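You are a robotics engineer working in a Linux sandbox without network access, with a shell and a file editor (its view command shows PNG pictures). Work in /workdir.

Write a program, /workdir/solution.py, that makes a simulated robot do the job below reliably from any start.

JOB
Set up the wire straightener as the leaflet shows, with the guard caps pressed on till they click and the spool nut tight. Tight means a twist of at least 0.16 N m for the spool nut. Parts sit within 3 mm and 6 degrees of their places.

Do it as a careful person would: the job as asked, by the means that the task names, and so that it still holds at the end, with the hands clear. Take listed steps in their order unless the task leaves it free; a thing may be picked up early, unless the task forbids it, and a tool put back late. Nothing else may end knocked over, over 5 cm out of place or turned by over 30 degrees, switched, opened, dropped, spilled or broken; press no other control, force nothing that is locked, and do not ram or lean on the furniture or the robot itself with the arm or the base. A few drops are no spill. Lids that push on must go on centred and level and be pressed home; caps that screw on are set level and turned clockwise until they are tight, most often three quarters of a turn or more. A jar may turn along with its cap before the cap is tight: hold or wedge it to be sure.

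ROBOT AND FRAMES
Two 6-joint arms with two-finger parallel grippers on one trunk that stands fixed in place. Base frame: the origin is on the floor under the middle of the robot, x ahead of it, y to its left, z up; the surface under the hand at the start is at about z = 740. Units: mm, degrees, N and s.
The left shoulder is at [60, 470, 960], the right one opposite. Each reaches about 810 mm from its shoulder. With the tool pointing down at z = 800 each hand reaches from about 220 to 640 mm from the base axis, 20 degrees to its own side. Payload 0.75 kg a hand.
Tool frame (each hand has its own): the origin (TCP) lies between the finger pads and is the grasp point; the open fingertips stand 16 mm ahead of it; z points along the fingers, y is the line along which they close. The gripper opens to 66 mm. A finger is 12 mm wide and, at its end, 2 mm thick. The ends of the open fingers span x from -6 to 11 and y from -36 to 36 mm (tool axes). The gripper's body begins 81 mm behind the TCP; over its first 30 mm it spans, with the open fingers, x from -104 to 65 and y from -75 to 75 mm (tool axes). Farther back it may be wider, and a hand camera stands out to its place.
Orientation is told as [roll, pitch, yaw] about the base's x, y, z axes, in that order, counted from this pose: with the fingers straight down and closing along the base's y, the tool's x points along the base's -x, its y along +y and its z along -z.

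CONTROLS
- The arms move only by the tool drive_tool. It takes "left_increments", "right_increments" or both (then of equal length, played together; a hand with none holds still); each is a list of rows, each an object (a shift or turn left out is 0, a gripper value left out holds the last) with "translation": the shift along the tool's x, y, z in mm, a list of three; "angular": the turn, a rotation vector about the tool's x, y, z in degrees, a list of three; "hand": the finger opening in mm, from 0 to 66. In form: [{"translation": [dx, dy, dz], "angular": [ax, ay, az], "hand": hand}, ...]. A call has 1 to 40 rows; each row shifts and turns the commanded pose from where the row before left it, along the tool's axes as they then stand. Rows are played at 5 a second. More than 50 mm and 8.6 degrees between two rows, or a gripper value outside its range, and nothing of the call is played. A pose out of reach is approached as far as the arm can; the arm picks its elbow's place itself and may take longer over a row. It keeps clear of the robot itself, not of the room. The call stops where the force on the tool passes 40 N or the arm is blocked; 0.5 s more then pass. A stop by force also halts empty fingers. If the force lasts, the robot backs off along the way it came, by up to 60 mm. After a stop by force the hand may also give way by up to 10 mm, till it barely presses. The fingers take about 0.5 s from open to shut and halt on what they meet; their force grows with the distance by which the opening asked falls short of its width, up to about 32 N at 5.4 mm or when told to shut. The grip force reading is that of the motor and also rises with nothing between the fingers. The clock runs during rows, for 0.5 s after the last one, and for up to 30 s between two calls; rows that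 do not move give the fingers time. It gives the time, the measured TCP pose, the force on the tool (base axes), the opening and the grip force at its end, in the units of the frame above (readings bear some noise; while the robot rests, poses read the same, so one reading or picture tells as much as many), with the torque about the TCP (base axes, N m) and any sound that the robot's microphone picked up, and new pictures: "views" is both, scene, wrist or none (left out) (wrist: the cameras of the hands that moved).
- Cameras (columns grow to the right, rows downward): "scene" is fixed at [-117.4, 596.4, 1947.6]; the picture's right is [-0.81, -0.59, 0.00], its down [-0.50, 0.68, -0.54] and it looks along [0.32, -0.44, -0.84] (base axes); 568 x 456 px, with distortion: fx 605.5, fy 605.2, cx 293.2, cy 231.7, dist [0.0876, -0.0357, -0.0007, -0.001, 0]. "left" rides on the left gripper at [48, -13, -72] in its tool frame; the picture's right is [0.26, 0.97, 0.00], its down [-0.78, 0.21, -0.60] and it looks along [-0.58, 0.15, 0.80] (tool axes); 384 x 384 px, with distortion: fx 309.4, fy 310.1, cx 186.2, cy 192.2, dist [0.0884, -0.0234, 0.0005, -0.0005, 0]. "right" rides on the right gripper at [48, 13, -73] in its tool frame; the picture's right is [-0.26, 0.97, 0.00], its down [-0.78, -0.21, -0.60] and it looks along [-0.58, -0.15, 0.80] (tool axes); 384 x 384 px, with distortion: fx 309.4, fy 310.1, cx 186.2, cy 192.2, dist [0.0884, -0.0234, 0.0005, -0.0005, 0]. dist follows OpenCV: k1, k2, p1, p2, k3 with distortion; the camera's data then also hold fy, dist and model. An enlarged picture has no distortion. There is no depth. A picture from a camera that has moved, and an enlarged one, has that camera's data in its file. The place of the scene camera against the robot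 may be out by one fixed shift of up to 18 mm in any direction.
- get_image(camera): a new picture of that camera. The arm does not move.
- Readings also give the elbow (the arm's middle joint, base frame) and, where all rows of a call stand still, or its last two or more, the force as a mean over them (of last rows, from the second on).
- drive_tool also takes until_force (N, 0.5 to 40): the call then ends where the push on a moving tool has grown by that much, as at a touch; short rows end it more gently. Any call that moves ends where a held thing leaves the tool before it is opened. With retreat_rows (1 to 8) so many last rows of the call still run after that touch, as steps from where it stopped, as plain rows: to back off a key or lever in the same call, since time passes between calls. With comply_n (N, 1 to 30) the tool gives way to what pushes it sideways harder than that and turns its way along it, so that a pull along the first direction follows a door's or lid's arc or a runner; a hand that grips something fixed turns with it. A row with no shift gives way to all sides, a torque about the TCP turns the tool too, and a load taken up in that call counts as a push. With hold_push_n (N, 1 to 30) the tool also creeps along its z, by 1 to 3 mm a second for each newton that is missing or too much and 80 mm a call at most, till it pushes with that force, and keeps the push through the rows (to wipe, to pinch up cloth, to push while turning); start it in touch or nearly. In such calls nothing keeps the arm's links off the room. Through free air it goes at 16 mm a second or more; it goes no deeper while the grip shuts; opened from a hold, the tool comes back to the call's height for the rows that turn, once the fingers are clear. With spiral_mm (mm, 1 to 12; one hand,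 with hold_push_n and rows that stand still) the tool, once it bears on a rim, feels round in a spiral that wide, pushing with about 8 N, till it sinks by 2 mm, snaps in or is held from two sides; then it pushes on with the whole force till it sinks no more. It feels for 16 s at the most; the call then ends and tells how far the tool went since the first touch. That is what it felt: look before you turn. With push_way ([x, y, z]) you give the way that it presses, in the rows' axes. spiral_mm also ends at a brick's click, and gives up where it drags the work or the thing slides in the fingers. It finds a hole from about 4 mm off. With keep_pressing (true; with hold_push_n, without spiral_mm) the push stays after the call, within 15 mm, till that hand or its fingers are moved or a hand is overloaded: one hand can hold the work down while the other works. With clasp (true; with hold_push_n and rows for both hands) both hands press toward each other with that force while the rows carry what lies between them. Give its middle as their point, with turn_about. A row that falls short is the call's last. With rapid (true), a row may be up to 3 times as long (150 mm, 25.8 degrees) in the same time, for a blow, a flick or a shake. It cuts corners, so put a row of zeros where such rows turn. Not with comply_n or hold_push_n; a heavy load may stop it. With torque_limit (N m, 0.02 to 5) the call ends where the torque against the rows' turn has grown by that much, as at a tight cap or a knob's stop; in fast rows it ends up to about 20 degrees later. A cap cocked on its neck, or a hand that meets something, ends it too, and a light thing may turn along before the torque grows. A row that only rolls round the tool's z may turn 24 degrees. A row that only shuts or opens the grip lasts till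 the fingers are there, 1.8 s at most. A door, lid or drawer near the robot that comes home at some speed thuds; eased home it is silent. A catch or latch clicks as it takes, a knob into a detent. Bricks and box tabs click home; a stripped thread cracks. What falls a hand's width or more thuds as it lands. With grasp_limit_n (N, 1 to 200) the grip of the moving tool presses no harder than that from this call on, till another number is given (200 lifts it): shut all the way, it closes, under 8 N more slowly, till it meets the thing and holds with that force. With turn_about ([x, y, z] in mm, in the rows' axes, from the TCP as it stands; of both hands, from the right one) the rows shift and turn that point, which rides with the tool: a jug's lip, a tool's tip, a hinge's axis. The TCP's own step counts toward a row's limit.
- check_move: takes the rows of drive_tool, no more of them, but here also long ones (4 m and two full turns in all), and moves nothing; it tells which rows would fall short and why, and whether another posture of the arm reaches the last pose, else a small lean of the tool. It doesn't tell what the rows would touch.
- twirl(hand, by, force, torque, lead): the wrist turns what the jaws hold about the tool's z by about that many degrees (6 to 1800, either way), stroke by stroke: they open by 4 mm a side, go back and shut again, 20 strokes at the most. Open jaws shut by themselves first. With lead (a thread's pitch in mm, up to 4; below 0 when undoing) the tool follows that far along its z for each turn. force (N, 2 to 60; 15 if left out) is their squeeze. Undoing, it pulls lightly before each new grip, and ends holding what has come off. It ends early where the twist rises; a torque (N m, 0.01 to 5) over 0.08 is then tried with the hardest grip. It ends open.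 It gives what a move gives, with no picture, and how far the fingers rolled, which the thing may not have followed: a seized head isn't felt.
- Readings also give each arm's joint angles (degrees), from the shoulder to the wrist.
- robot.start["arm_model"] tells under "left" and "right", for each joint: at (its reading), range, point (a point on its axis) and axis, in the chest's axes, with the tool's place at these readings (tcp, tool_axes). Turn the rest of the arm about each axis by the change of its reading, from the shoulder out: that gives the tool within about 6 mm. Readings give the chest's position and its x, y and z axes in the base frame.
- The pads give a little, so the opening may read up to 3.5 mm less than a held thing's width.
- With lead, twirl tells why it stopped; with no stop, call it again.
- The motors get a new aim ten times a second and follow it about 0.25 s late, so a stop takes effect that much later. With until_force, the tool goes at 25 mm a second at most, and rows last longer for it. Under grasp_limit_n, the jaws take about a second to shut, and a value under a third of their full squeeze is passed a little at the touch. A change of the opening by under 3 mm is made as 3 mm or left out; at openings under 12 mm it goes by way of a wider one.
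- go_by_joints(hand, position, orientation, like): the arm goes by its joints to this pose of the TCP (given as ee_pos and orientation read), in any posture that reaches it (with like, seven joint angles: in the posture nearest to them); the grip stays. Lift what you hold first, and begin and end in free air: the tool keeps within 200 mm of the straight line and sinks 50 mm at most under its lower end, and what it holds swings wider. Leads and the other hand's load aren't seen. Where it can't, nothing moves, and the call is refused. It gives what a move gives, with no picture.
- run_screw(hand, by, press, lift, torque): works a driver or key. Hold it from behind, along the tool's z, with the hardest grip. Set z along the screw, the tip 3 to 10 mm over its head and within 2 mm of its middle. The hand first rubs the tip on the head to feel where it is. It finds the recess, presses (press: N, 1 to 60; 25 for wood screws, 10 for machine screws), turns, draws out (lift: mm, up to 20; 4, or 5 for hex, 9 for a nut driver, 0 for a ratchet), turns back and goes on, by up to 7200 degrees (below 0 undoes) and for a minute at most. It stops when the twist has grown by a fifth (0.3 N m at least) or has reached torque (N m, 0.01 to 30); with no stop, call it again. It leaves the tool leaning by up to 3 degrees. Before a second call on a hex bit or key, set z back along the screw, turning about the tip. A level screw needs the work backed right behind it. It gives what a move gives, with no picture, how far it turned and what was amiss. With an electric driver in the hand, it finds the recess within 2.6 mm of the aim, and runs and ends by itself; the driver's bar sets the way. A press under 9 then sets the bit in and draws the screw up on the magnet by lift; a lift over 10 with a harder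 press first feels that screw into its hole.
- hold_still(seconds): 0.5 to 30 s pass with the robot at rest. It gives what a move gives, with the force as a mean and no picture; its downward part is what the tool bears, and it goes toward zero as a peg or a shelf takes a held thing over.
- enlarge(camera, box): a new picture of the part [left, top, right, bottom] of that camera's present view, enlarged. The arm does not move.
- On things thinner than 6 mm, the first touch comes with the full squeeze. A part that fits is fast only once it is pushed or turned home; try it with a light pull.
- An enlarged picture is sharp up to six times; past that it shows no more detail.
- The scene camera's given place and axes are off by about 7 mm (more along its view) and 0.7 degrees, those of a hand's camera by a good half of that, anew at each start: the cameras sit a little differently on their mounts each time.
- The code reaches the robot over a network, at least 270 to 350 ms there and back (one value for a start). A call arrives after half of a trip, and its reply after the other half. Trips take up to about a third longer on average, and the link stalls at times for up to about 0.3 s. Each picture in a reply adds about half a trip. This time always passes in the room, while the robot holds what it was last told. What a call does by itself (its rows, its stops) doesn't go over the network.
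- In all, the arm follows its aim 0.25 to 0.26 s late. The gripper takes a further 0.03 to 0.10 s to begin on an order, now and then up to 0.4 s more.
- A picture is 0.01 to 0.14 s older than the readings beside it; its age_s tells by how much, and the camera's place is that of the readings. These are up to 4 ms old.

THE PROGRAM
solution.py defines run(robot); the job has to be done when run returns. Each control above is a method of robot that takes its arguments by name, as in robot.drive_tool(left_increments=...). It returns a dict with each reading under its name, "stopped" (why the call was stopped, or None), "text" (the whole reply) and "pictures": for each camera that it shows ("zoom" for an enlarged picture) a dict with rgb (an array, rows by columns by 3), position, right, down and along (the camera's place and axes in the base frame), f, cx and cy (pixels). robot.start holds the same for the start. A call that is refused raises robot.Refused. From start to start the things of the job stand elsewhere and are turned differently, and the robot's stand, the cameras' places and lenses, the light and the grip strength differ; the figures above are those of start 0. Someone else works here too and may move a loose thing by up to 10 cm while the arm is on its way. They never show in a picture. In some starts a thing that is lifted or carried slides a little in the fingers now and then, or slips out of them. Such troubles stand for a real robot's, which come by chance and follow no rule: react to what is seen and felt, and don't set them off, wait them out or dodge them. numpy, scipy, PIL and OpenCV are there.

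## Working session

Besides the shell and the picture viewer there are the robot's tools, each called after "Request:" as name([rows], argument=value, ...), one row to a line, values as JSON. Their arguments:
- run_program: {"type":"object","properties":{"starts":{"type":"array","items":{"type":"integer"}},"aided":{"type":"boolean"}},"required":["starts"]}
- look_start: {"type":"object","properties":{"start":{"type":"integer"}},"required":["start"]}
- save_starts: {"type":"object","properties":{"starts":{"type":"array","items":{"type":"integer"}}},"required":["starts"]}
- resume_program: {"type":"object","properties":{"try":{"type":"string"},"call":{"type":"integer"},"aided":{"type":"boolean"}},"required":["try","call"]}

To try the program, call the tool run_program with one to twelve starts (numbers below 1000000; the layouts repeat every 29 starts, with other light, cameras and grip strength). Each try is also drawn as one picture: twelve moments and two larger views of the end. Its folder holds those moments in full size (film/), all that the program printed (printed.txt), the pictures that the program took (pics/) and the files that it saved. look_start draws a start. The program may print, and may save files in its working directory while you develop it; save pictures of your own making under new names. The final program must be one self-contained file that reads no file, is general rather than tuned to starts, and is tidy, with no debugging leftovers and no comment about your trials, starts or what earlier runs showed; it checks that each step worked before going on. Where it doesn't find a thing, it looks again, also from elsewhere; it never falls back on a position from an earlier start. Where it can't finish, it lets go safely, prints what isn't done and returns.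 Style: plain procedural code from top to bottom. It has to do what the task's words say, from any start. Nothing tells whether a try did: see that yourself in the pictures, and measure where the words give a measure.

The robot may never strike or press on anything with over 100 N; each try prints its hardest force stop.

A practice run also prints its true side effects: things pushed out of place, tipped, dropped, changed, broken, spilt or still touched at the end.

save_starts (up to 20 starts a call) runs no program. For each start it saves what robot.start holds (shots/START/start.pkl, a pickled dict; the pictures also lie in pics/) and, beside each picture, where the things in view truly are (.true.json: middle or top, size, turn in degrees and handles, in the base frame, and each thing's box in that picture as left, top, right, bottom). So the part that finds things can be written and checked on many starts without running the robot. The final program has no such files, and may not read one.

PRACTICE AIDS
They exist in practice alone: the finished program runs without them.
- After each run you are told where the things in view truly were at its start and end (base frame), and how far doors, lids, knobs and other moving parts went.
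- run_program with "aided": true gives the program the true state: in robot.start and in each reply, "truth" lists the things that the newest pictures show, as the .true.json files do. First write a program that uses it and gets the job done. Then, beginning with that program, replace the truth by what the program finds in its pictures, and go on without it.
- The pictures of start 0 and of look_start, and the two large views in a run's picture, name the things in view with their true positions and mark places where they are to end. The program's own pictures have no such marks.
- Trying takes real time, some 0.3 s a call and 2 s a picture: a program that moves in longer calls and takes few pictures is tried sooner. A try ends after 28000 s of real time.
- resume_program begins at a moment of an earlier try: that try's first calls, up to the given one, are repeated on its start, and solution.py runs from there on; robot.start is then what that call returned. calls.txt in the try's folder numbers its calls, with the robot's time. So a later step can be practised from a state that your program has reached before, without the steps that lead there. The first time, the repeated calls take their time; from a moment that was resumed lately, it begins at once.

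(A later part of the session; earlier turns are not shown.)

```bash
cd /workdir; cat src/c_models.py src/d_arm.py
```

```text
# ---------------------------------------------------------------- the parts, the base and the hand
# Turned parts have their origin in the middle and z along the bore. A guide has it at its shoulder, x across its faces.
# The base has its origin in the middle of the plate's top, x away from the spindle and y away from the label.

ROLLER = [(4.2, -9), (10.6, -9), (11, -8.6), (11, -1.16), (10, 0), (11, 1.16), (11, 8.6), (10.6, 9), (4.2, 9)], (1, 3, 5, 7)
LATHES = {
    "brass roller": ROLLER,
    "nylon roller": ROLLER,
    "cap": ([(4, -8), (9, -8), (9, 5.6), (8.3, 7.3), (7, 8), (0, 8)], (1, 4)),
    "ring": ([(5.55, -5), (20, -5), (20, 5), (5.55, 5)], (1, 2)),
    "spool": ([(5.65, -17), (26.64, -17), (27, -16.64), (27, -14.25), (25.2, -14.25), (25.2, 14.25), (27, 14.25),
               (27, 16.64), (26.64, 17), (5.65, 17)], (1, 8)),
    "nut": ([(4.3, -8), (8.5, -8), (8.5, -2.25), (14.2, -2.25), (14.2, 8), (4.3, 8)], (1, 3, 4)),
}
GUIDE_OUTLINE = [(9 * np.cos(a), 24 + 9 * np.sin(a)) for a in np.arange(0, 181, 15) * DEG] + [(-9, 0), (9, 0)]
SLOTS = [(-72, 0), (142.8, 0)]
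BACK_PINS = [(-12, 10.5), (32, 10.5), (76, 10.5)]
FRONT_PINS = [(10, -10.5), (54, -10.5)]
POSTS = [(-40, 18), (104, -18)]
SPINDLE = (-125, 0)
# radius round the z axis, lowest and highest z, width in the grip, height of the grip
SIZES = {"brass roller": (11, -9, 9, 22, 0), "nylon roller": (11, -9, 9, 22, 0), "cap": (9, -8, 8, 18, 0), "ring": (20, -5, 5, 40, 0),
         "spool": (27, -17, 17, 54, 4), "nut": (14.2, -8, 8, 28.4, 3), "guide": (9, -11, 33, 18, 18), "guard": (88, -3, 3, 56, 0)}
EITHER_WAY_UP = ("brass roller", "nylon roller", "ring", "spool")
# x, y, radius of the shoulder, its height, radius of the tip, its height
PEGS = ([(*p, 7, 12.8, 2.9, 30.7) for p in BACK_PINS + FRONT_PINS] + [(*p, 7, 32.2, 2.4, 48.2) for p in POSTS]
        + [(*SPINDLE, 0, 0, 2.85, 59)])


def guide_edges(eye):
    order = [1, 2, 0]
    eye = eye[order]
    rows = prism_edges(GUIDE_OUTLINE, 4, eye, 1.3, (-0.6, -0.5, 1))
    if abs(unit(eye)[2]) > 0.3:
        rows.append(circle_edge((0, 22, 4 * np.sign(eye[2])), 4.5, 24, (1, 0, 0)))
    rows = np.vstack(rows)
    rows[:, :9] = rows[:, :9].reshape(-1, 3, 3)[:, :, np.argsort(order)].reshape(-1, 9)
    return rows


def guard_edges(eye):
    rows = prism_edges([(84, 28), (-84, 28), (-84, -28), (84, -28)], 3, eye, 2.5, (1, -0.6, -0.4))
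    return np.vstack(rows + [circle_edge((72 * sign, -18 * sign, 3), 4.15, 24, ANY, 0.3) for sign in (1, -1)])


def part_model(kind):
    if kind in LATHES:
        return lambda eye: lathe_edges(*LATHES[kind], eye)
    return guide_edges if kind == "guide" else guard_edges


def part_points(kind):
    """Points on the outside of a part that span it."""
    if kind in LATHES:
        return np.vstack([circle_edge((0, 0, z), r, 16, ANY)[:, :3] for r, z in LATHES[kind][0][1:-1]])
    if kind == "guard":
        return np.array([(x, y, z) for x in np.linspace(-84, 84, 9) for y in (-28, 28) for z in (-3, 3)])
    return np.array([(x, y, z) for x in (-4, 4) for y, z in GUIDE_OUTLINE] + [(x, y, -11) for x in (-2.5, 2.5) for y in (-6, 6)])


def base_edges(eye):
    """The edges of the base that the parts on it leave in view, and those of the guard once it is on."""
    steel = (1, 0.3, 0.5)
    rows = box_edges(0, 0, 0, 160, 45, (-1, 0.3, 0), 3)
    for side in rows:
        if (eye - side[0, :3]) @ side[0, 6:9] > 0:
            side[:, 9:] = (0, 1, 1, 0.3)
    rows += box_edges(10, -36, 0, 50.2, 5.65, steel, 3)
    for x, y in SLOTS:
        rows += box_edges(x, y, 0, 2.75, 6.3, (0, -1, -1), 1.8)
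    seated = [(part["kind"], inv(SCENE["base"]) @ part["pose"]) for part in SCENE["parts"] if part["seat"] is not None]
    drums = [(*pose[:2, 3], SIZES[kind][0] + 2, pose[2, 3] + SIZES[kind][1] - 2, pose[2, 3] + SIZES[kind][2] + 2) for kind, pose in seated if kind != "guard"]
    for x, y, wide, shoulder, narrow, tip in PEGS:
        rows.append(circle_edge((x, y, tip), narrow, 12, steel))
        drums.append((x, y, narrow + 2, shoulder, tip - 0.5))
        if wide:
            rows.append(circle_edge((x, y, shoulder), wide, 24, steel))
            drums.append((x, y, wide + 0.6, 0, shoulder - 0.5))
    rows = np.vstack(rows)
    for pose in [pose for kind, pose in seated if kind == "guard"]:
        ray = eye - rows[:, :3]
        through = carry(inv(pose), rows[:, :3] + ray * (pose[2, 3] - rows[:, 2:3]) / ray[:, 2:])
        guard = guard_edges(carry(inv(pose), eye))[:-48]
        guard[:, :9] = np.hstack([carry(pose, guard[:, :3]), guard[:, 3:6] @ pose[:3, :3].T, guard[:, 6:9] @ pose[:3, :3].T])
        rows = np.vstack([rows[(rows[:, 2] > 32) | (np.abs(through[:, :2]) > (91, 35)).any(1)], guard])
    return rows[~hidden(rows[:, :3], eye, drums)]


def finger_corners(opening, side, back):
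    """The corners of one finger in the tool's frame, from its tip to z = back."""
    tip = np.array([(-2.2, 0, 16.3), (7.7, 0, 16.3), (7.7, 1.7, 16.3), (-2.2, 1.7, 16.3)])
    root = np.array([(-16.5, 3.9, -24), (15.6, 3.9, -24), (15.6, 19.7, -24), (-16.5, 11, -24)])
    return (np.vstack([tip, tip + (root - tip) * (16.3 - back) / 40.3]) + (0, opening / 2, 0)) * (1, side, 1)


def finger_model(opening):
    def edges(eye):
        rows = []
        for side in (1, -1):
            pts = finger_corners(opening, side, -24)
            hull = ConvexHull((pts - eye)[:, :2] / (pts - eye)[:, 2:]).vertices
            for a, b in zip(hull, np.roll(hull, 1)):
                if min(a, b) < 4:
                    out = unit((pts[a] + pts[b]) / 2 - 0.7 * pts[:4].mean(0) - 0.3 * pts[4:].mean(0))
                    rows.append(line_edge(pts[a], pts[b], out, (-1, -1, -1), 1.4))
        return np.vstack(rows)
    return edges


def hand_points(opening):
    """Points on the fingers, the camera, the gripper's body and the wrist, in the tool's frame."""
    pts = []
    for side in (1, -1):
        for back in (16.3, 11, 5, -3, -12, -24, -40, -60):
            corners = finger_corners(opening, side, back)[4:]
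            pts += [corners, (corners[2:3] + corners[3:]) / 2]
    for xs, half, z in (((30, 66), 32, -64), ((-25, 25), 75, -81), ((-104, -65), 45, -97), ((-135, -45, 60), 50, -150), ((-55, 55), 55, -210)):
        pts.append([(x, y, z) for x in xs for y in np.linspace(-half, half, 5)])
    return np.vstack(pts)


# ---------------------------------------------------------------- moving the arms
# Joint angles are counted about the axes z, y, y, z, y, z of the upright arm. The true angles are those read plus
# the arm's "offset"; "bend" is what is left between the flange and the fingers.

UPPER_ARM, UPPER_LEAN, FOREARM, HAND = 305.85, 11.23 * DEG, 300.0, 199.8
JOINT_LOW = np.array([-170, -100, 41, -150, 12, -168]) * DEG
JOINT_HIGH = np.array([170, 67, 165, 150, 121, 168]) * DEG
JOINT_STIFFNESS = np.array([43, 265, 227, 10.4, 37.2, 10.4]) * 1000
CRUISE = 862.0


def flange_pose(arm, q):
    q = np.moveaxis(q, -1, 0)
    upper = shift(*arm["shoulder"]) @ spin(2, q[0]) @ spin(1, q[1] + UPPER_LEAN) @ shift(0, 0, UPPER_ARM)
    wrist = upper @ spin(1, q[2] - UPPER_LEAN) @ shift(0, 0, FOREARM)
    return wrist @ spin(2, q[3]) @ spin(1, q[4]) @ spin(2, q[5]) @ shift(0, 0, HAND)


def flange_angles(arm, pose):
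    """The elbow-up joint angles for one pose or an array of them; out of reach, the elbow is straight."""
    wrist = pose[..., :3, 3] - HAND * pose[..., :3, 2] - arm["shoulder"]
    elbow = np.arccos(np.clip(((wrist ** 2).sum(-1) - UPPER_ARM ** 2 - FOREARM ** 2) / (2 * UPPER_ARM * FOREARM), -1, 1))
    upper = (np.arctan2(np.hypot(wrist[..., 0], wrist[..., 1]), wrist[..., 2])
             - np.arctan2(FOREARM * np.sin(elbow), UPPER_ARM + FOREARM * np.cos(elbow)))
    rest = spin(1, -upper - elbow) @ spin(2, -heading(wrist)) @ pose
    return np.stack([heading(wrist), upper - UPPER_LEAN, elbow + UPPER_LEAN, heading(rest[..., 2]), slant(rest),
                     np.arctan2(rest[..., 2, 1], -rest[..., 2, 0])], -1)


def tool_pose(arm, q=None):
    """Where the fingers truly are at these joint readings, or at the present ones."""
    return flange_pose(arm, (arm["q"] if q is None else q) + arm["offset"]) @ arm["bend"]


def tool_angles(arm, pose):
    return flange_angles(arm, pose @ inv(arm["bend"])) - arm["offset"]


def reachable(arm, pose):
    q = tool_angles(arm, pose)
    return ((q > JOINT_LOW) & (q < JOINT_HIGH) & (q[..., 2:3] + arm["offset"][2] > JOINT_LOW[2])).all(-1)


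def take_readings(reply):
    for hand, arm in ARMS.items():
        if hand + "_ee_pos" in reply:
            rot = Rotation.from_euler("xyz", reply[hand + "_orientation"], degrees=True).as_matrix()
            arm["read"] = frame(rot, reply[hand + "_ee_pos"]) @ spin(1, np.pi)
            arm["q"] = flange_angles(arm, arm["read"])
            arm["width"] = reply[hand + "_gripper_width"]
            arm["force"] = np.array(reply[hand + "_wrist_force"])


def call(control, **options):
    reply = getattr(SCENE["robot"], control)(**options)
    take_readings(reply)
    SCENE["sounds"] += re.findall("snap|click|pop", str(reply.get("heard")))
    return reply


def joint_lag(arm, q, sense):
    """How far the command has to lead each joint: its sag, and its friction against the sense (-1 to 1) of its move."""
    lever = UPPER_ARM * np.sin(q[1] + UPPER_LEAN) + FOREARM * np.sin(q[1] + q[2])
    friction = np.array([0.13, 0.35 + 0.0011 * lever, 0.22, 0.16, 0.2, 0.17])
    return arm["sag"] + (np.array([0, -0.0026 * lever, -0.4, 0, 0, 0]) + sense * friction) * DEG


def play(arm, commands, opening=None, **options):
    """Drives the arm through commanded poses. After a stop the command is only roughly known."""
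    rows, reply = [], None
    for command in commands:
        step = gap(arm["command"], command)
        for left in range(int(max(np.linalg.norm(step[:3]) / 48, np.linalg.norm(step[3:]) / (8.3 * DEG))) + 1, 0, -1):
            step = gap(arm["command"], command) / left
            arm["command"] = nudge(arm["command"], step)
            rows.append({"translation": step[:3].tolist(), "angular": (step[3:] / DEG).tolist()})
            if opening is not None:
                rows[-1]["hand"] = float(np.clip(opening, 0, 66))
    for first in range(0, len(rows), 40):
        reply = call("drive_tool", **{arm["hand"] + "_increments": rows[first:first + 40]}, **options)
        if "out of reach" in reply["text"]:
            reply = dict(reply, stopped="out of reach")
        if reply["stopped"]:
            lose_command(arm)
            break
    return reply


def lose_command(arm):
    arm.update(command=arm["read"], known=False, sense=np.zeros(6))


def regain_command(arm):
    """Gives the arm an absolute command where it is, so that the steps that follow add up to known poses."""
    arm["sag"] = np.zeros(6)
    command = flange_pose(arm, arm["q"] + joint_lag(arm, arm["q"], 0))
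    angles = Rotation.from_matrix((command @ spin(1, np.pi))[:3, :3]).as_euler("xyz", degrees=True)
    like = np.insert(arm["q"] / DEG * (arm["side"] * -1.0) ** np.array([1, 0, 0, 1, 0, 1]), 2, 0)
    call("go_by_joints", hand=arm["hand"], position=command[:3, 3].tolist(), orientation=angles.tolist(), like=like.tolist())
    arm.update(command=command, known=True, sense=np.zeros(6))


def follow(arm, path, opening=None, free=True, push=0, **options):
    """Leads the joints along a path of readings, pushing straight down with a force for each of them.
    In free air, what is left of the lag is learned from the result."""
    commands, last = [], arm["q"]
    for q, force in zip(path, np.broadcast_to(push, len(path))):
        arm["sense"] = np.clip(arm["sense"] + (q - last) / (0.12 * DEG), -1, 1)
        levers = (tool_pose(arm, q)[2, 3] - tool_pose(arm, q + 0.001 * np.eye(6))[:, 2, 3]) / 0.001
        commands.append(q + joint_lag(arm, q, arm["sense"]) + force * levers / JOINT_STIFFNESS)
        last = q
    reply = play(arm, flange_pose(arm, np.array(commands)), opening, **options)
    if free and not reply["stopped"]:
        arm["sag"] = np.clip(arm["sag"] + np.clip(0.6 * (last - arm["q"]), -0.6 * DEG, 0.6 * DEG), -1.2 * DEG, 1.2 * DEG)
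        arm["known"] &= np.linalg.norm(tool_pose(arm)[:3, 3] - tool_pose(arm, last)[:3, 3]) < 12
    return reply


def eased(n):
    """Fractions of a move, row by row, that start and end gently."""
    part = np.arange(1, n + 1) / n
    return (part + (1 - np.cos(np.pi * part)) / 2) / 2


def straight(arm, goal, pace=20, opening=None, **options):
    """Moves the fingers in a straight line, by about pace mm a row."""
    start = tool_pose(arm)
    step = gap(start, goal)
    n = int(max(np.linalg.norm(step[:3]) / pace, np.linalg.norm(step[3:]) / (5 * DEG))) + 1
    return follow(arm, tool_angles(arm, np.array([nudge(start, step * part) for part in eased(n)])), opening, **options)


def settle(arm, goal, within, tries=4):
    """Corrects the fingers' place until they are this near to the goal, level and in height."""
    for _ in range(tries):
        miss = goal[:3, 3] - tool_pose(arm)[:3, 3]
        if np.hypot(miss[0], miss[1]) < within[0] and abs(miss[2]) < within[1]:
            return
        straight(arm, goal)


def set_fingers(arm, opening, rows=1, **options):
    return play(arm, [arm["command"]] * rows, opening, **options)


def travel(arm, goal, opening=None):
    """Goes to a pose by the joints, with the fingers above everything on the table for the way across."""
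    start, end = arm["q"], tool_angles(arm, goal)
    here = tool_pose(arm)
    far = np.linalg.norm(goal[:2, 3] - here[:2, 3]) + 150 * np.linalg.norm(gap(here, goal)[3:])
    part = np.linspace(0, 1, 60)
    poses = tool_pose(arm, start + np.outer(part, end - start))
    floor = min(CRUISE, max(here[2, 3], goal[2, 3]) + far / 2)
    poses[:, 2, 3] = np.maximum(poses[:, 2, 3], floor)
    poses[1:-1] = [within_reach(arm, pose) for pose in poses[1:-1]]
    poses = np.concatenate([frame(here[:3, :3], np.linspace(here[:3, 3], poses[0, :3, 3], 15)), poses,
                            frame(goal[:3, :3], np.linspace(poses[-1, :3, 3], goal[:3, 3], 15))])
    path = tool_angles(arm, poses)
    path[:, 5] = np.unwrap(path[:, 5])
    path[0], path[-1] = start, end
    moves = np.diff(tool_pose(arm, path)[:, :3, 3], axis=0)
    length = np.r_[0, np.cumsum(np.maximum(np.linalg.norm(moves, axis=1) / 30, np.abs(np.diff(path, axis=0)).max(1) / (6 * DEG)) + 1e-6)]
    marks = eased(int(length[-1]) + 1) * length[-1]
    reply = follow(arm, np.stack([np.interp(marks, length, joint) for joint in path.T], -1), opening)
    if not arm["known"] and reply["stopped"] in (None, "out of reach"):
        regain_command(arm)
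        if np.linalg.norm(gap(tool_pose(arm), goal)[:3]) < 25:
            straight(arm, goal)
    return np.linalg.norm(gap(tool_pose(arm), goal)[:3]) < 8


def within_reach(arm, pose):
    """A pose drawn in toward the shoulder as far as the elbow and the tall things in the room need."""
    inward = unit((arm["shoulder"] - pose[:3, 3]) * (1, 1, 0))
    poses = frame(pose[:3, :3], pose[:3, 3] + np.outer(np.arange(0, 150, 5), inward))
    bent = tool_angles(arm, poses)[:, 2] + min(0, arm["offset"][2]) > JOINT_LOW[2] - 3 * DEG
    tall = [one for one in SCENE["fixtures"] if one[6] > 800 and level_gap(pose[:3, 3], [one]) < 200]
    return poses[np.argmax(2 * bent + (headroom(poses, 66, tall) > 3))]


def snap(arm, middle=None, radius=None, fingers=True):
    """A picture from the hand's camera: all of its view, or enlarged round a ball. The fingers count as covered."""
    camera = tool_pose(arm) @ arm["mount"]
    box = [0, 0, 384, 384]
    if middle is not None:
        seen = carry(inv(camera), middle)
        half = np.clip(arm["f"] * radius / max(seen[2], 20), 32, 192)
        corner = np.clip(pixels(arm, seen) - half, 0, 384 - 2 * half)
        box = [int(v) for v in (*corner, *(np.floor(corner) + int(2 * half)))]
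    zoom = call("enlarge", camera=arm["hand"], box=box)["pictures"]["zoom"]
    pic = picture(zoom["rgb"] * arm["balance"], zoom["f"], (zoom["cx"], zoom["cy"]), camera)
    for side in (1, -1) if fingers else ():
        cover(pic, carry(tool_pose(arm), finger_corners(arm["width"], side, -48)), 1 + pic["f"] / 150)
    return pic
```

```bash
cd /workdir; cat src/e_calib.py src/g_plan.py
```

```text
# ---------------------------------------------------------------- calibration

def wake(robot):
    """Sets up what is known before anything has been looked at."""
    SCENE.clear()
    SCENE.update(robot=robot, sounds=[], boards=[], fixtures=[], parts=[], base=None, dice=np.random.default_rng(0))
    for hand, side in (("left", 1), ("right", -1)):
        shoulder = np.add(robot.start["chest position"], robot.start["arm_model"][hand]["point"][1])
        ARMS[hand] = {"hand": hand, "side": side, "shoulder": np.round(shoulder), "offset": np.zeros(6), "bend": np.eye(4),
                      "balance": np.ones(3)}
    take_readings(robot.start)
    for hand, arm in ARMS.items():
        shot = robot.start["pictures"][hand]
        axes = Rotation.from_matrix(np.array([shot["right"], shot["down"], shot["along"]]).T).as_matrix()
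        arm.update(mount=inv(arm["read"]) @ frame(axes, shot["position"]), f=shot["f"], c=np.array([shot["cx"], shot["cy"]]))
        lose_command(arm)
        regain_command(arm)


def aim(arm, target, yaw, pitch, distance):
    """The tool's pose from which the camera sees the target just ahead of the fingertips, pitch off the vertical."""
    ray = unit(np.array([-0.36, 0.1 * arm["side"], 0.93]))
    pose = hand_pose(yaw, pitch - 21 * DEG)
    return frame(pose[:3, :3], target - carry(pose, arm["mount"][:3, 3] + ray * distance))


def outward(arm, point):
    return heading(point - arm["shoulder"])


def park(arm):
    return travel(arm, shift(300, 400 * arm["side"], 950) @ hand_pose(0, 0))


def take_turn(arm):
    """Parks the other arm, if it is out over the table's middle, and gives this one."""
    for other in ARMS.values():
        if other is not arm and other["read"][1, 3] * other["side"] < 330:
            park(other)
    return arm


def find_mount(arm):
    """Finds where the camera sits on the hand from the outlines of the fingers."""
    views = []
    for opening in (14, 40, 66):
        set_fingers(arm, opening, 3)
        pic = snap(arm, fingers=False)
        pic["camera"] = arm["mount"]
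        views.append((pic, finger_model(arm["width"])))
    fits = [fit(views, seek(*view, np.eye(4), 36, scales=(0.86, 0.93, 1, 1.07, 1.14)), [4, 4, 6, 0.005, 0.005, 0.005], 9, np.eye(4))
            for view in views]
    best = max(fits, key=lambda found: found["score"])
    trace("mount", arm["hand"], np.round(gap(np.eye(4), best["pose"]), 3), [round(f["score"], 2) for f in fits])
    if best["score"] > 0.6:
        arm["mount"] = inv(best["pose"]) @ arm["mount"]
    return best["score"] > 0.6


def calibrate(sightings):
    """Finds the joint offsets of both arms, and the base's pose, that best explain the sightings of the base."""
    scale = np.tile(np.r_[np.full(6, 2 * DEG), np.full(3, 1.0), np.full(3, 0.3 * DEG)], 2)
    first = SCENE["base"]

    def misfit(x):
        for arm, part in zip(ARMS.values(), (x[:24] * scale).reshape(2, 12)):
            arm.update(offset=part[:6], bend=nudge(np.eye(4), part[6:]))
        SCENE["base"] = flat_pose(first[0, 3] + x[24], first[1, 3] + x[25], PLATE, heading(first[:, 0]) + x[26] * DEG)
        return np.concatenate([white @ gap(tool_pose(arm, q) @ seen, SCENE["base"]) for arm, q, seen, white in sightings] + [x[:24]])

    left = misfit(least_squares(misfit, np.zeros(27), loss="soft_l1", f_scale=2, max_nfev=30).x)
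    trace("calibrate", np.round(np.sqrt((left[:-24].reshape(-1, 6) ** 2).mean(1)), 1), [np.round(a["offset"] / DEG, 1) for a in ARMS.values()])


def sighting(arm, found):
    """What one fit of the base tells: the joint readings, its pose in the tool's frame, and the weights of its errors."""
    seen = inv(tool_pose(arm)) @ found["pose"]
    rot = seen[:3, :3].T
    lever = np.block([[rot, rot @ np.cross(seen[:3, 3], np.eye(3))], [np.zeros((3, 3)), rot]])
    blur = lever @ np.diag([0.4] * 3 + [0.12 * DEG] * 3) ** 2 @ lever.T + 4 * inv(found["info"] + 1e-4 * np.eye(6))
    return arm, arm["q"], seen, inv(np.linalg.cholesky(blur))


def log_colours(pic, blur):
    """Brightness, redness and yellowness, as logarithms."""
    r, g, b = np.moveaxis(np.log(cv2.GaussianBlur(pic["rgb"], (0, 0), blur) + 6), -1, 0)
    return g, r - g, g - b


def spot_base(pic):
    """Fits the base to the largest green patch in a picture. Gives the fit and the patch's middle."""
    _, red, yellow = log_colours(pic, 1.5)
    green = np.uint8((red < -0.22) & (yellow > -0.12) & (pic["free"] > 0))
    count, labels = cv2.connectedComponents(cv2.morphologyEx(green, cv2.MORPH_OPEN, np.ones((5, 5), np.uint8)))
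    patches = [ground(pic, np.argwhere(labels == label)[:, ::-1], PLATE)[:, :2] for label in range(1, count)]
    patches = sorted((np.float32(pts) for pts in patches if pts[:, 0].mean() < 800 and abs(pts[:, 1].mean()) < 350), key=len, reverse=True)
    if not patches or len(patches[0]) < 500:
        return None, None
    pts = patches[0]
    for more in patches[1:]:
        short, long = np.sort(cv2.minAreaRect(np.vstack([pts, more]))[1])
        pts = np.vstack([pts, more]) if short < 118 and long < 360 else pts
    (x, y), size, angle = cv2.minAreaRect(pts)
    yaw = angle * DEG + (size[1] > size[0]) * np.pi / 2
    spare = max(0, 320 - max(size)) / 2
    guesses = [flat_pose(x, y, PLATE, yaw + flip) @ shift(along, 0, 0) for flip in (0, np.pi) for along in ({-spare, 0, spare} if spare > 12 else {0})]
    fits = [fit([(pic, base_edges)], seek(pic, base_edges, guess, 24, (-4, -2, 0, 2, 4), (0.94, 1, 1.06)), [20, 20, 20, 0.1, 0.1, 0.1], 9)
            for guess in guesses]
    trace("spot", round(x), round(y), np.round(size), [round(f["score"], 2) for f in fits])
    return max(fits, key=lambda found: found["score"]), np.array([x, y, PLATE])


def find_base(arm):
    """Searches the middle of the table for the base. Gives its fit, or None."""
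    for x, y in ((420, 0), (330, 0), (540, 0), (430, 130), (430, -130)):
        target = np.array([x, y, PLATE])
        for _ in range(3):
            travel(arm, within_reach(arm, aim(arm, target, outward(arm, target), 30 * DEG, 350)))
            found, target = spot_base(snap(arm))
            if found is None:
                break
            if found["score"] > 0.65 and found["count"] > 200:
                return found
    return None


def see_base(pic):
    """Fits the base within some centimetres of where it is believed to be."""
    start = seek(pic, base_edges, SCENE["base"], 45, (-4, -2, 0, 2, 4), (0.93, 1, 1.07))
    return fit([(pic, base_edges)], start, [20, 20, 20, 0.1, 0.1, 0.1], 9)


def label_colours(pic, base):
    """The colours that a picture shows of the base's white label."""
    uv = project(pic, carry(base, [(x, y, 0) for x in range(-38, 59, 2) for y in (-39, -36, -33)]))
    return sample(pic["rgb"], uv[None])[0][in_view(pic, uv)]


def learn_arms():
    """Calibrates both hands' cameras and arms on the base. Tells whether that worked."""
    sightings = []
    for arm in ARMS.values():
        park(arm)
    for arm in ARMS.values():
        for x, y in ((470, 380), (420, 250), (480, 450)):
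            travel(arm, shift(x, y * arm["side"], 880) @ hand_pose(0, -10 * DEG))
            if find_mount(arm):
                break
        found = find_base(arm)
        if found is None:
            return False
        if SCENE["base"] is None:
            SCENE["base"] = found["pose"]
        sightings.append(sighting(arm, found))
        calibrate(sightings)
        label = np.zeros((0, 3))
        ends = sorted((carry(SCENE["base"], (x, 0, 0)) for x in (-70, 70)), key=lambda p: np.linalg.norm(p - arm["shoulder"]))
        for end, swing, pitch, distance in ((0, -65, 25, 210), (0, 0, 5, 230), (0, 65, 25, 210), (1, 25, 50, 200), (1, -25, 40, 260), (0, 0, 55, 190)):
            pose = aim(arm, ends[end], outward(arm, ends[end]) + swing * DEG, pitch * DEG, distance)
            pose[2, 3] = max(pose[2, 3], CRUISE)
            travel(arm, within_reach(arm, pose))
            pic = snap(arm)
            found = see_base(pic)
            trace("view", round(found["score"], 2), round(found["count"]))
            if found["score"] > 0.65 and found["count"] > 100:
                sightings.append(sighting(arm, found))
                calibrate(sightings)
                label = np.vstack([label, label_colours(pic, found["pose"])])
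        if len(label) > 40:
            white = np.median(label[label.sum(1) >= np.median(label.sum(1))], 0)
            arm["balance"] = np.clip(white.mean() / white * (1.01, 1, 0.985), 0.85, 1.15) ** 1.25
            trace("balance", arm["balance"])
        park(arm)
        if sum(other is arm for other, *_ in sightings) < 3:
            return False
    return True


# ---------------------------------------------------------------- planning how to carry a part
# A grip is the tool's pose in a part's frame: one of the part's symmetries, then a hold.
# Costs add up the risks of a carry: a straight elbow, little room, a steep tilt, a shallow hold.

PAD = 2.75
FINGER_GAP = 3.5
# how far above its seat a part meets its peg or slot, and the heights to which it may be lowered before it is let go, pressed or turned
ENTRY = {"guide": (11, [0]), "brass roller": (17.9, [0, 4, 8]), "nylon roller": (17.9, [0, 4, 8]), "guard": (16, [0, 4]),
         "cap": (10, [3]), "ring": (59, [0, 10, 20, 32]), "spool": (49, [0, 10, 20]), "nut": (15, [10])}


def symmetries(kind):
    turns = spin(2, np.arange(0, 360, 12 if kind in LATHES else 180) * DEG)
    return np.concatenate([turns, spin(0, np.pi) @ turns]) if kind in EITHER_WAY_UP else turns


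def holds(kind):
    """The holds on a part, with its width and a cost for each."""
    _, low, _, width, height = SIZES[kind]
    if kind == "guard":
        places = [(shift(x, 0, 0), lean, width, abs(x) / 25 + abs(lean) / 5) for x in (-36, -18, 0, 18, 36) for lean in (-12, -8, 0, 8, 12)]
    elif kind == "guide":
        places = [(shift(0, 0, height) @ spin(2, np.pi / 2), 0, 8, 0), (shift(0, 0, height), 0, width, 0.3)]
    else:
        places = [(shift(0, 0, height), 0, width, 0)]
    tilts = np.arange(-180, 180, 6) if kind != "guard" else np.arange(-36, 37, 6)
    depths = ((-1.5, 4), (1.5, 2.5), (4, 0.7), (7.5, 0))[kind != "guide":]
    options = [(place @ spin(0, lean * DEG) @ hand_pose(0, tilt * DEG) @ shift(-PAD, 0, depth - 16.3), across, cost + shallow)
               for place, lean, across, cost in places for tilt in tilts for depth, shallow in depths]
    return [np.array(column) for column in zip(*options)]


def grip_costs(arm, part, pose, rise, options, tilt=40):
    """What each hold costs on a part at this pose, with room to rise from there, and the best symmetry for it."""
    frames, widths, own = options
    poses = pose @ symmetries(part["kind"])[:, None] @ frames
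    costs = np.full(poses.shape[:2], np.inf)
    usable = poses[..., 2, 2] < -0.55
    usable[usable] = reachable(arm, poses[usable]) & reachable(arm, shift(0, 0, rise) @ poses[usable])
    blocks = [one for one in obstacles(part) if level_gap(pose[:3, 3], [one]) < (260 if one[6] > 800 else 150)]
    for width in np.unique(widths):
        use = usable & (widths == width)
        if use.any():
            q = tool_angles(arm, poses[use]) / DEG
            spare = headroom(poses[use], min(66, width + 2 * FINGER_GAP), blocks)
            costs[use] = (np.where(spare > 0, 4 / (1 + np.abs(spare)), np.inf) + np.maximum(0, (64 - q[:, 2]) / 14) ** 2
                          + ((np.pi - slant(poses[use])) / (tilt * DEG)) ** 2 + (q[:, 3] / 60) ** 2 + (q[:, 5] / 150) ** 2
                          + np.minimum(1, np.abs(q - arm["q"] / DEG).max(1) / 20))
    return costs.min(0) + own / 2, costs.argmin(0)


def grounded(part):
    """A loose part's pose, moved up or down onto what it lies on, unless something holds it higher."""
    above = floor_gap(part["kind"], part["pose"])
    return shift(0, 0, -above * (above < 8 and (part["kind"] != "guide" or above > -7))) @ part["pose"]


def free_spots(part):
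    """A few places on the bare table with room for a part: some between the arms, some near the part."""
    spots = SCENE["spots"]
    spots = spots[level_gap(spots, obstacles(part)).min(1) > SIZES[part["kind"]][0] + 22]
    far = np.linalg.norm(spots[:, None] - [arm["shoulder"] for arm in ARMS.values()], axis=2)
    chosen = []
    for rank in (far.max(1), np.abs(far.min(1) - 500) + np.linalg.norm(spots - part["pose"][:3, 3], axis=1) / 3):
        for _ in range(min(4, len(spots))):
            chosen.append(spots[np.argmin(rank + sum(999 * (np.linalg.norm(spots - spot, axis=1) < 55) for spot in chosen))])
    return chosen


def stopovers(part):
    """Poses in which a part can be set down on the table, to be taken again in another way or by the other hand."""
    kind = part["kind"]
    yaws = np.arange(0, 180 if kind in EITHER_WAY_UP + ("guard",) else 360, 60) * DEG
    rots = [np.eye(4)] * (kind in LATHES)
    if kind in ("guard", "guide") or slant(part["pose"]) > 1 and (kind not in EITHER_WAY_UP or slant(part["pose"]) < 2.1):
        rots += list(spin(2, yaws) @ spin(1, np.pi / 2 * (kind != "guard")))
    return [resting(kind, rot, spot) for spot in free_spots(part) for rot in rots]


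def plan(part, seat, doubt):
    """The first carry on the cheapest way to a seat, or None. Doubt shuffles the costs, to try other holds."""
    kind, base = part["kind"], SCENE["base"]
    options = holds(kind)
    entry, lifts = ENTRY[kind]
    stations = [{"pose": grounded(part), "seat": None, "lift": 0}] + [{"pose": base @ seat, "seat": seat, "lift": lift} for lift in lifts]
    goals = np.arange(1, len(stations))
    for more in (False, True):
        if more:
            slots = [shift(x, y, 0) for x, y in SLOTS if kind == "guide" and not taken(shift(x, y, 0), part)]
            stations += [{"pose": base @ slot, "seat": slot, "lift": 0} for slot in slots]
            stations += [{"pose": pose, "seat": None, "lift": 0} for pose in stopovers(part)]
        for station in stations:
            if "costs" not in station:
                rise, tilt = (30, 40) if station["seat"] is None else (entry + 15 - station["lift"], 19 if kind == "cap" else 32)
                both = [grip_costs(arm, part, shift(0, 0, station["lift"]) @ station["pose"], rise, options, tilt) for arm in ARMS.values()]
                station["costs"], station["turns"] = (np.concatenate(column) for column in zip(*both))
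                station["costs"] += max(0, station["lift"] - lifts[0]) / (entry / 2) + doubt
        costs = np.array([station["costs"] for station in stations])
        steps = 3 + np.array([(row + costs).min(1) for row in costs])
        left = np.where(np.isin(np.arange(len(stations)), goals), 0, np.inf)
        for _ in range(3):
            left = np.minimum(left, (steps + left).min(1))
        stop = 1 + np.argmin((steps[0] + left)[1:])
        if steps[0, stop] + left[stop] < costs[0].min() + costs[goals].min() + 9:
            break
    total = steps[0, stop] + left[stop]
    if np.isinf(total):
        return None
    choice = np.argmin(costs[0] + costs[stop])
    hand, hold = divmod(choice, len(options[0]))
    grip, put = (symmetries(kind)[stations[k]["turns"][choice]] @ options[0][hold] for k in (0, stop))
    return dict(stations[stop], arm=list(ARMS.values())[hand], grip=grip, put=put, width=options[1][hold], cost=total)


def taken(seat, part):
    """Whether another part is on this seat."""
    return any(other is not part and other["seat"] is not None and np.allclose(other["seat"], seat) for other in SCENE["parts"])
```

```bash
cd /workdir; cat src/f_survey.py
```

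```text
# ---------------------------------------------------------------- finding things
# An obstacle is an upright block with rounded corners: x, y, yaw, half length, half width, rounding, top.

MAP_CORNER, MAP_STEP, MAP_SHAPE = np.array([150.0, -640.0]), 2.0, (640, 400)
TRUNK = (0, 0, 0, 130, 620, 0, 836)
LIKELY, SURE = 0.88, 1.13
BRASS = ("brass roller", "nut")
LEANS = {"brass roller": (30, 90), "nylon roller": (30, 90), "cap": (30, 90, 150), "ring": (22,), "spool": (14, 90), "nut": (20, 50, 160)}


def block(pose, x, y, hx, hy, rounding, top):
    return (*carry(pose, (x, y, 0))[:2], heading(pose[:, 0]), hx, hy, rounding, top)


def level_gap(pts, blocks):
    """How far points are from each block's outline, seen from above; below zero inside."""
    x, y, yaw, hx, hy, rounding, _ = np.array(blocks, np.float32).T
    dx, dy = np.float32(pts[..., :1]) - x, np.float32(pts[..., 1:2]) - y
    a, b = np.abs(dx * np.cos(yaw) + dy * np.sin(yaw)) - hx, np.abs(dy * np.cos(yaw) - dx * np.sin(yaw)) - hy
    return np.hypot(np.maximum(a, 0), np.maximum(b, 0)) + np.minimum(np.maximum(a, b), 0) - rounding


def part_block(part):
    pose = part["pose"]
    pts = carry(pose, part_points(part["kind"]))
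    if part["kind"] in LATHES and abs(pose[2, 2]) > 0.8:
        return block(pose, 0, 0, 0, 0, np.linalg.norm(pts[:, :2] - pose[:2, 3], axis=1).max(), pts[:, 2].max())
    (x, y), size, angle = cv2.minAreaRect(np.float32(pts[:, :2]))
    return x, y, angle * DEG, size[0] / 2, size[1] / 2, 0, pts[:, 2].max()


def floors():
    """The level tops that a part may lie on."""
    return ([block(board, 0, 0, 120, 120, 0, BOARD) for board in SCENE["boards"]] + [block(SCENE["base"], 0, 0, 160, 45, 0, PLATE)])


def obstacles(without=None):
    base = SCENE["base"]
    out = floors() + [TRUNK] + SCENE["fixtures"] + [part_block(part) for part in SCENE["parts"] if part is not without]
    for x, y, wide, shoulder, _, tip in PEGS:
        out += [block(base, x, y, 0, 0, wide, PLATE + shoulder), block(base, x, y, 0, 0, 5, PLATE + tip)]
    return out


def headroom(poses, opening, blocks):
    """How much room the hand has to spare at each pose. Farther from the fingertips it needs more."""
    hand = hand_points(opening)
    pts = np.float32(poses[:, :3, :3] @ hand.T + poses[:, :3, 3:]).transpose(0, 2, 1)
    room = 2 * (pts[..., 2] - TABLE)
    for one in blocks:
        low = pts[..., 2] < one[6] + 20
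        room[low] = np.minimum(room[low], np.maximum(level_gap(pts[low], [one])[:, 0], 2 * (pts[low][:, 2] - one[6])))
    return (room / (1 + 0.035 * (16.3 - hand[:, 2]))).min(1) - 1.5


def floor_gap(kind, pose):
    """How far a part at this pose is above whatever is under it."""
    pts, tops = carry(pose, part_points(kind)), floors()
    return (pts[:, 2] - np.where(level_gap(pts, tops) < -4, [top[6] for top in tops], TABLE).max(1)).min()


def top_view(pics):
    """The colours of the table from above, cell by cell from the nearest picture, and the cells' places."""
    cols, rows = np.meshgrid(np.arange(MAP_SHAPE[1]), np.arange(MAP_SHAPE[0]))
    cells = np.dstack([MAP_CORNER[0] + cols * MAP_STEP, MAP_CORNER[1] + rows * MAP_STEP, np.full(MAP_SHAPE, BOARD)])
    colours, nearest = np.zeros(cells.shape, np.float32), np.full(MAP_SHAPE, np.inf)
    for pic in pics:
        seen = carry(inv(pic["camera"]), cells)
        uv, far = pixels(pic, seen), np.linalg.norm(seen, axis=2)
        use = in_view(pic, uv) & (seen[..., 2] > 50) & (far < nearest)
        layers = np.dstack(log_colours(pic, 1))
        wood = (pic["free"] > 0) & (layers[..., 2] > 0.2) & (layers[..., 2] < 0.6)
        layers[..., 0] -= np.median(layers[..., 0][wood]) if wood.any() else 5
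        colours[use], nearest[use] = sample(layers, uv)[use], far[use]
    return cells, colours, np.isfinite(nearest)


def find_board(cells, felt, known, side):
    """The pose of the square of felt on one side of the table, or None."""
    vote = np.float32(np.where(felt, 1, -1) * known)
    middle = (MAP_SHAPE[1] / 2, MAP_SHAPE[0] / 2)
    best, most = None, 0.45 * 114 ** 2
    for angle in np.arange(-44, 45, 1.0):
        warp = cv2.getRotationMatrix2D(middle, angle, 1) + [(0, 0, 120), (0, 0, 0)]
        turned = cv2.warpAffine(vote * (cells[..., 1] * side > 0), warp, (MAP_SHAPE[1] + 240, MAP_SHAPE[0]))
        score = 2 * cv2.boxFilter(turned, -1, (114, 114), normalize=False) - cv2.boxFilter(turned, -1, (124, 124), normalize=False)
        _, peak, _, spot = cv2.minMaxLoc(score)
        if peak > most:
            cell = cv2.invertAffineTransform(warp) @ (spot[0] - 0.5, spot[1] - 0.5, 1)
            best, most = flat_pose(*(MAP_CORNER + cell * MAP_STEP), BOARD, angle * DEG), peak
    return best


def map_table(pics):
    """Finds the boards with their rack and rails, the leaflet, and the bare table. Tells whether both boards were seen."""
    cells, colours, known = top_view(pics)
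    bright, red, yellow = np.moveaxis(colours, -1, 0)
    grey = known & (np.abs(red) < 0.13) & (np.abs(yellow - 0.05) < 0.13)
    boards = [find_board(cells, grey & (bright < -0.12), known, side) for side in (1, -1)]
    if any(board is None for board in boards):
        return False
    SCENE["boards"] = boards
    fixtures = [block(boards[0], -75, -52.5, 17, 60, 0, 763), (400, boards[1][1, 3] - 500, 0, 900, 200, 0, 2000)]
    fixtures += [block(boards[1], 80, y, 41, 6, 0, 761) for y in (-42, 42)]
    front = min(board[0, 3] for board in boards)
    _, felt_red, felt_yellow = np.median(colours[known & (level_gap(cells, floors()[:2]).min(2) < -20)], 0)
    red, yellow = red - felt_red, yellow - felt_yellow
    paper = known & (np.abs(red) < 0.08) & (np.abs(yellow + 0.02) < 0.09) & (bright > -0.6)
    paper &= (level_gap(cells, floors()).min(2) > 15) & (cells[..., 0] > front) & (np.abs(cells[..., 1]) < 420)
    _, labels, stats, _ = cv2.connectedComponentsWithStats(cv2.morphologyEx(np.uint8(paper), cv2.MORPH_OPEN, np.ones((4, 4), np.uint8)))
    leaflet = cells[np.isin(labels, 1 + np.flatnonzero(stats[1:, 4] > 900))]
    for y in np.unique(leaflet[:, 1] // 40) * 40 + 20:
        foot = leaflet[np.abs(leaflet[:, 1] - y) <= 20, 0].min()
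        fixtures += [(foot + 200 + back, y, 0, 200, 20, 0, top) for back, top in ((0, 860), (30, 1015))]
    wood = known & (yellow > 0.09) & (yellow - 1.2 * red < 0.32) & (red > 0) & (cells[..., 0] > front - 200)
    room = cv2.distanceTransform(cv2.medianBlur(np.uint8(wood), 7), cv2.DIST_L2, 5) * MAP_STEP
    SCENE.update(fixtures=fixtures, spots=cells[::8, ::8][room[::8, ::8] > 36] - (0, 0, BOARD - TABLE))
    return True


def tinted(pic, kind, blur=1.0):
    """The pixels that have the colour of this kind of part."""
    bright, red, yellow = log_colours(pic, blur)
    if kind in ("nylon roller", "cap", "spool"):
        tone = bright - yellow if kind == "nylon roller" else bright + np.maximum(red, 0)
        small = np.uint8(cv2.resize(np.where(pic["free"] > 0, tone, np.median(tone[pic["free"] > 0])), (48, 48), interpolation=cv2.INTER_AREA) * 40)
        tone = tone - cv2.resize(cv2.medianBlur(small, 31 if kind == "spool" else 15), tone.shape[::-1]) / 40
        mask = (tone > 0.28) & (yellow < 0.2) if kind == "nylon roller" else (tone < -0.6) & (yellow < 0.35) & (yellow > -0.2) & (red > -0.2)
        mask |= (kind == "spool") & (yellow - 1.2 * red > 0.38)
    elif kind == "guard":
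        mask = (red > 0.4) & (red < 0.8) & (yellow > 0.45) & (yellow - 1.2 * red < 0.38)
    else:
        mask = yellow < -0.25 if kind == "guide" else red > 0.8 if kind == "ring" else yellow - 1.2 * red > 0.38
    return np.uint8(mask & (pic["free"] > 0))


def blobs(pic, kind):
    """The places where a picture shows a patch with the colour and about the size of this kind of part."""
    mask = cv2.morphologyEx(tinted(pic, kind), cv2.MORPH_OPEN, np.ones((3, 3), np.uint8))
    join = 21 if kind == "guard" else 5
    count, labels = cv2.connectedComponents(cv2.morphologyEx(mask, cv2.MORPH_CLOSE, np.ones((join, join), np.uint8)))
    width = SIZES[kind][3]
    height = {"guide": 780, "guard": 765, "spool": 770}.get(kind, 757)
    found = []
    for label in range(1, count):
        uv = np.argwhere(labels == label)[:, ::-1]
        place = ground(pic, uv.mean(0), height)
        scale = carry(inv(pic["camera"]), place)[2] / pic["f"]
        short, long = np.sort(cv2.minAreaRect(np.float32(uv))[1]) * scale
        area = len(uv) * scale ** 2 / width ** 2
        shaped = area > 1 and short < 100 if kind == "guard" else 0.3 < area < 3 and short > 0.4 * width and long < 2.6 * width
        whole = in_view(pic, np.vstack([uv + step for step in ((3, 0), (-3, 0), (0, 3), (0, -3))])).all()
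        if shaped and 150 < place[0] < 900 and abs(place[1]) < 640:
            found.append({"place": place, "whole": whole, "spread": ground(pic, uv, height)})
    return found


def resting(kind, rot, place):
    """The pose of a part that is turned so and lies on whatever is under the place."""
    pose = frame(rot[:3, :3], place)
    return shift(0, 0, -floor_gap(kind, pose)) @ pose


def guesses(kind, blob):
    """The poses in which the part may be lying where a blob was seen, the usual one first."""
    place = blob["place"]
    if kind == "guard":
        (x, y), size, angle = cv2.minAreaRect(np.float32(blob["spread"][:, :2]))
        pose = flat_pose(x, y, 764, angle * DEG + (size[1] > size[0]) * np.pi / 2)
        return [pose @ shift(along * max(0, 168 - max(size)) / 2, 0, dz) for dz in (0, -16) for along in (0, -1, 1)]
    if kind == "guide":
        flat = [resting(kind, spin(2, yaw) @ spin(1, np.pi / 2), place) @ shift(0, 0, -14) for yaw in np.arange(12) * 30 * DEG]
        return [flat_pose(place[0], place[1], 762, yaw) for yaw in np.arange(90, 270, 20) * DEG] + flat
    rots = [np.eye(4)] + [spin(0, np.pi)] * (kind not in EITHER_WAY_UP)
    for lean in LEANS[kind]:
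        yaws = np.arange(0, 180 if kind in EITHER_WAY_UP else 360, 22.5) if lean == 90 else np.arange(0, 360, 45 if lean > 20 else 72)
        rots += [spin(2, yaw * DEG) @ spin(1, lean * DEG) for yaw in yaws]
    return [resting(kind, rot, place) for rot in rots]


def overlap(pic, mask, kind, pose):
    """How well a part's outline at this pose agrees with the patch of its colour, from 0 to 1."""
    shape = np.zeros_like(mask)
    cv2.fillConvexPoly(shape, cv2.convexHull(np.int32(project(pic, carry(pose, part_points(kind)[:30 if kind == "guide" else None])))), 1)
    shape &= pic["free"]
    near = cv2.dilate(shape, np.ones((25, 25), np.uint8))
    return (shape & mask).sum() / max((shape | (mask & near)).sum(), 1)


def read_part(kind, pic, poses):
    """The best fit of a part to a picture of it, starting from each of these poses. Level poses are preferred."""
    model, mask = part_model(kind), tinted(pic, kind, 2)
    reach = (20 if kind == "spool" else 10) * pic["f"] / np.linalg.norm(poses[0][:3, 3] - pic["camera"][:3, 3])
    fits = []
    for pose in poses:
        level = np.abs(pose[2, :3]).max() > 0.999
        found = fit([(pic, model)], seek(pic, model, pose, reach), np.r_[6, 6, 6, 0.012 + 0.2 * (np.abs(pose[2, :3]) if level else np.ones(3))], 12)
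        found["worth"] = found["score"] + 0.2 * overlap(pic, mask, kind, found["pose"]) + 0.2 * np.log(np.clip(found["count"], 1, 150) / 100) + 0.15 * level
        fits.append(found)
        if len(fits) > 1 and max(found["worth"] for found in fits) > SURE:
            break
    best = max(fits, key=lambda found: found["worth"])
    pose = best["pose"]
    if kind in LATHES and abs(pose[2, 2]) < 0.999:
        pose = pose @ spin(2, heading(pose[2]))
    return {"kind": kind, "pose": pose, "worth": best["worth"], "seat": None}


def middle(part):
    return carry(part["pose"], (0, 0, 16 * (part["kind"] == "guide")))


def forget(parts):
    SCENE["parts"] = [part for part in SCENE["parts"] if not any(part is other for other in parts)]


def loose_parts(kind):
    """The known parts of a kind that are not in place yet, the surest first."""
    return sorted((part for part in SCENE["parts"] if part["kind"] == kind and part["seat"] is None), key=lambda part: -part["worth"])


def scan(arm, kinds, wanted):
    """Looks for new parts of these kinds, at the places that are wanted, from where the hand is. Gives the picture."""
    view = snap(arm)
    for kind in kinds:
        for blob in blobs(view, kind):
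            uv = tuple(project(view, blob["place"]))
            outlines = [cv2.convexHull(np.float32(project(view, carry(part["pose"], part_points(part["kind"]))))) for part in SCENE["parts"]]
            near = [part for part, outline in zip(SCENE["parts"], outlines) if cv2.pointPolygonTest(outline, uv, True) > -5]
            if any(part["worth"] > SURE - 0.08 for part in near) or not wanted(blob["place"]) or not (blob["whole"] or kind == "guard"):
                continue
            pic = snap(arm, blob["place"], SIZES[kind][0] * 1.2 + 18)
            part = max((read_part(alike, pic, guesses(alike, blob)) for alike in (BRASS if kind in BRASS else [kind])), key=lambda part: part["worth"])
            trace("scan", pic["id"], kind, part["kind"], np.round(middle(part)), round(slant(part["pose"]) / DEG), "%.2f" % part["worth"])
            if part["worth"] > max([LIKELY] + [other["worth"] for other in near]):
                forget(near)
                SCENE["parts"].append(part)
    return view


def survey():
    """Maps the table and notes the parts on and round the boards. Tells whether the map is complete."""
    pics = []
    for arm, kinds in zip(ARMS.values(), (("spool", "ring", "guide", "nut", "cap"), ("guard", "brass roller", "nylon roller"))):
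        for x, y, tilt in ((330, 380, -15), (470, 380, -15), (470, 180, -15), (330, 180, -15), (280, 40, -15), (400, 0, 0)):
            travel(arm, within_reach(arm, shift(x, y * arm["side"], 1000) @ hand_pose(0, tilt * DEG)), 66)
            pics.append(scan(arm, kinds, lambda place: y > 100 < place[1] * arm["side"] and place[0] < SCENE["base"][0, 3] + 230))
        park(arm)
    return map_table(pics)


def search(kind, near):
    """Looks over the table, outward from a place, until a loose part of this kind is known. Gives it, or None."""
    xs = SCENE["boards"][0][0, 3] + np.array([-130, 0, 130])
    targets = sorted((np.array([x, y, BOARD]) for x in xs for y in range(-480, 481, 160)), key=lambda p: np.linalg.norm(p - near))
    for target, pitch in [(near, 25)] + [(target, pitch) for pitch in (20, 42) for target in targets]:
        if loose_parts(kind):
            break
        arm = take_turn(ARMS["left" if target[1] > 0 else "right"])
        travel(arm, within_reach(arm, aim(arm, target, outward(arm, target), pitch * DEG, 290)), 66)
        scan(arm, [kind], lambda place: level_gap(place, [b for b in SCENE["fixtures"] if b[6] > 800]).min() > 0)
    return (loose_parts(kind) or [None])[0]
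```

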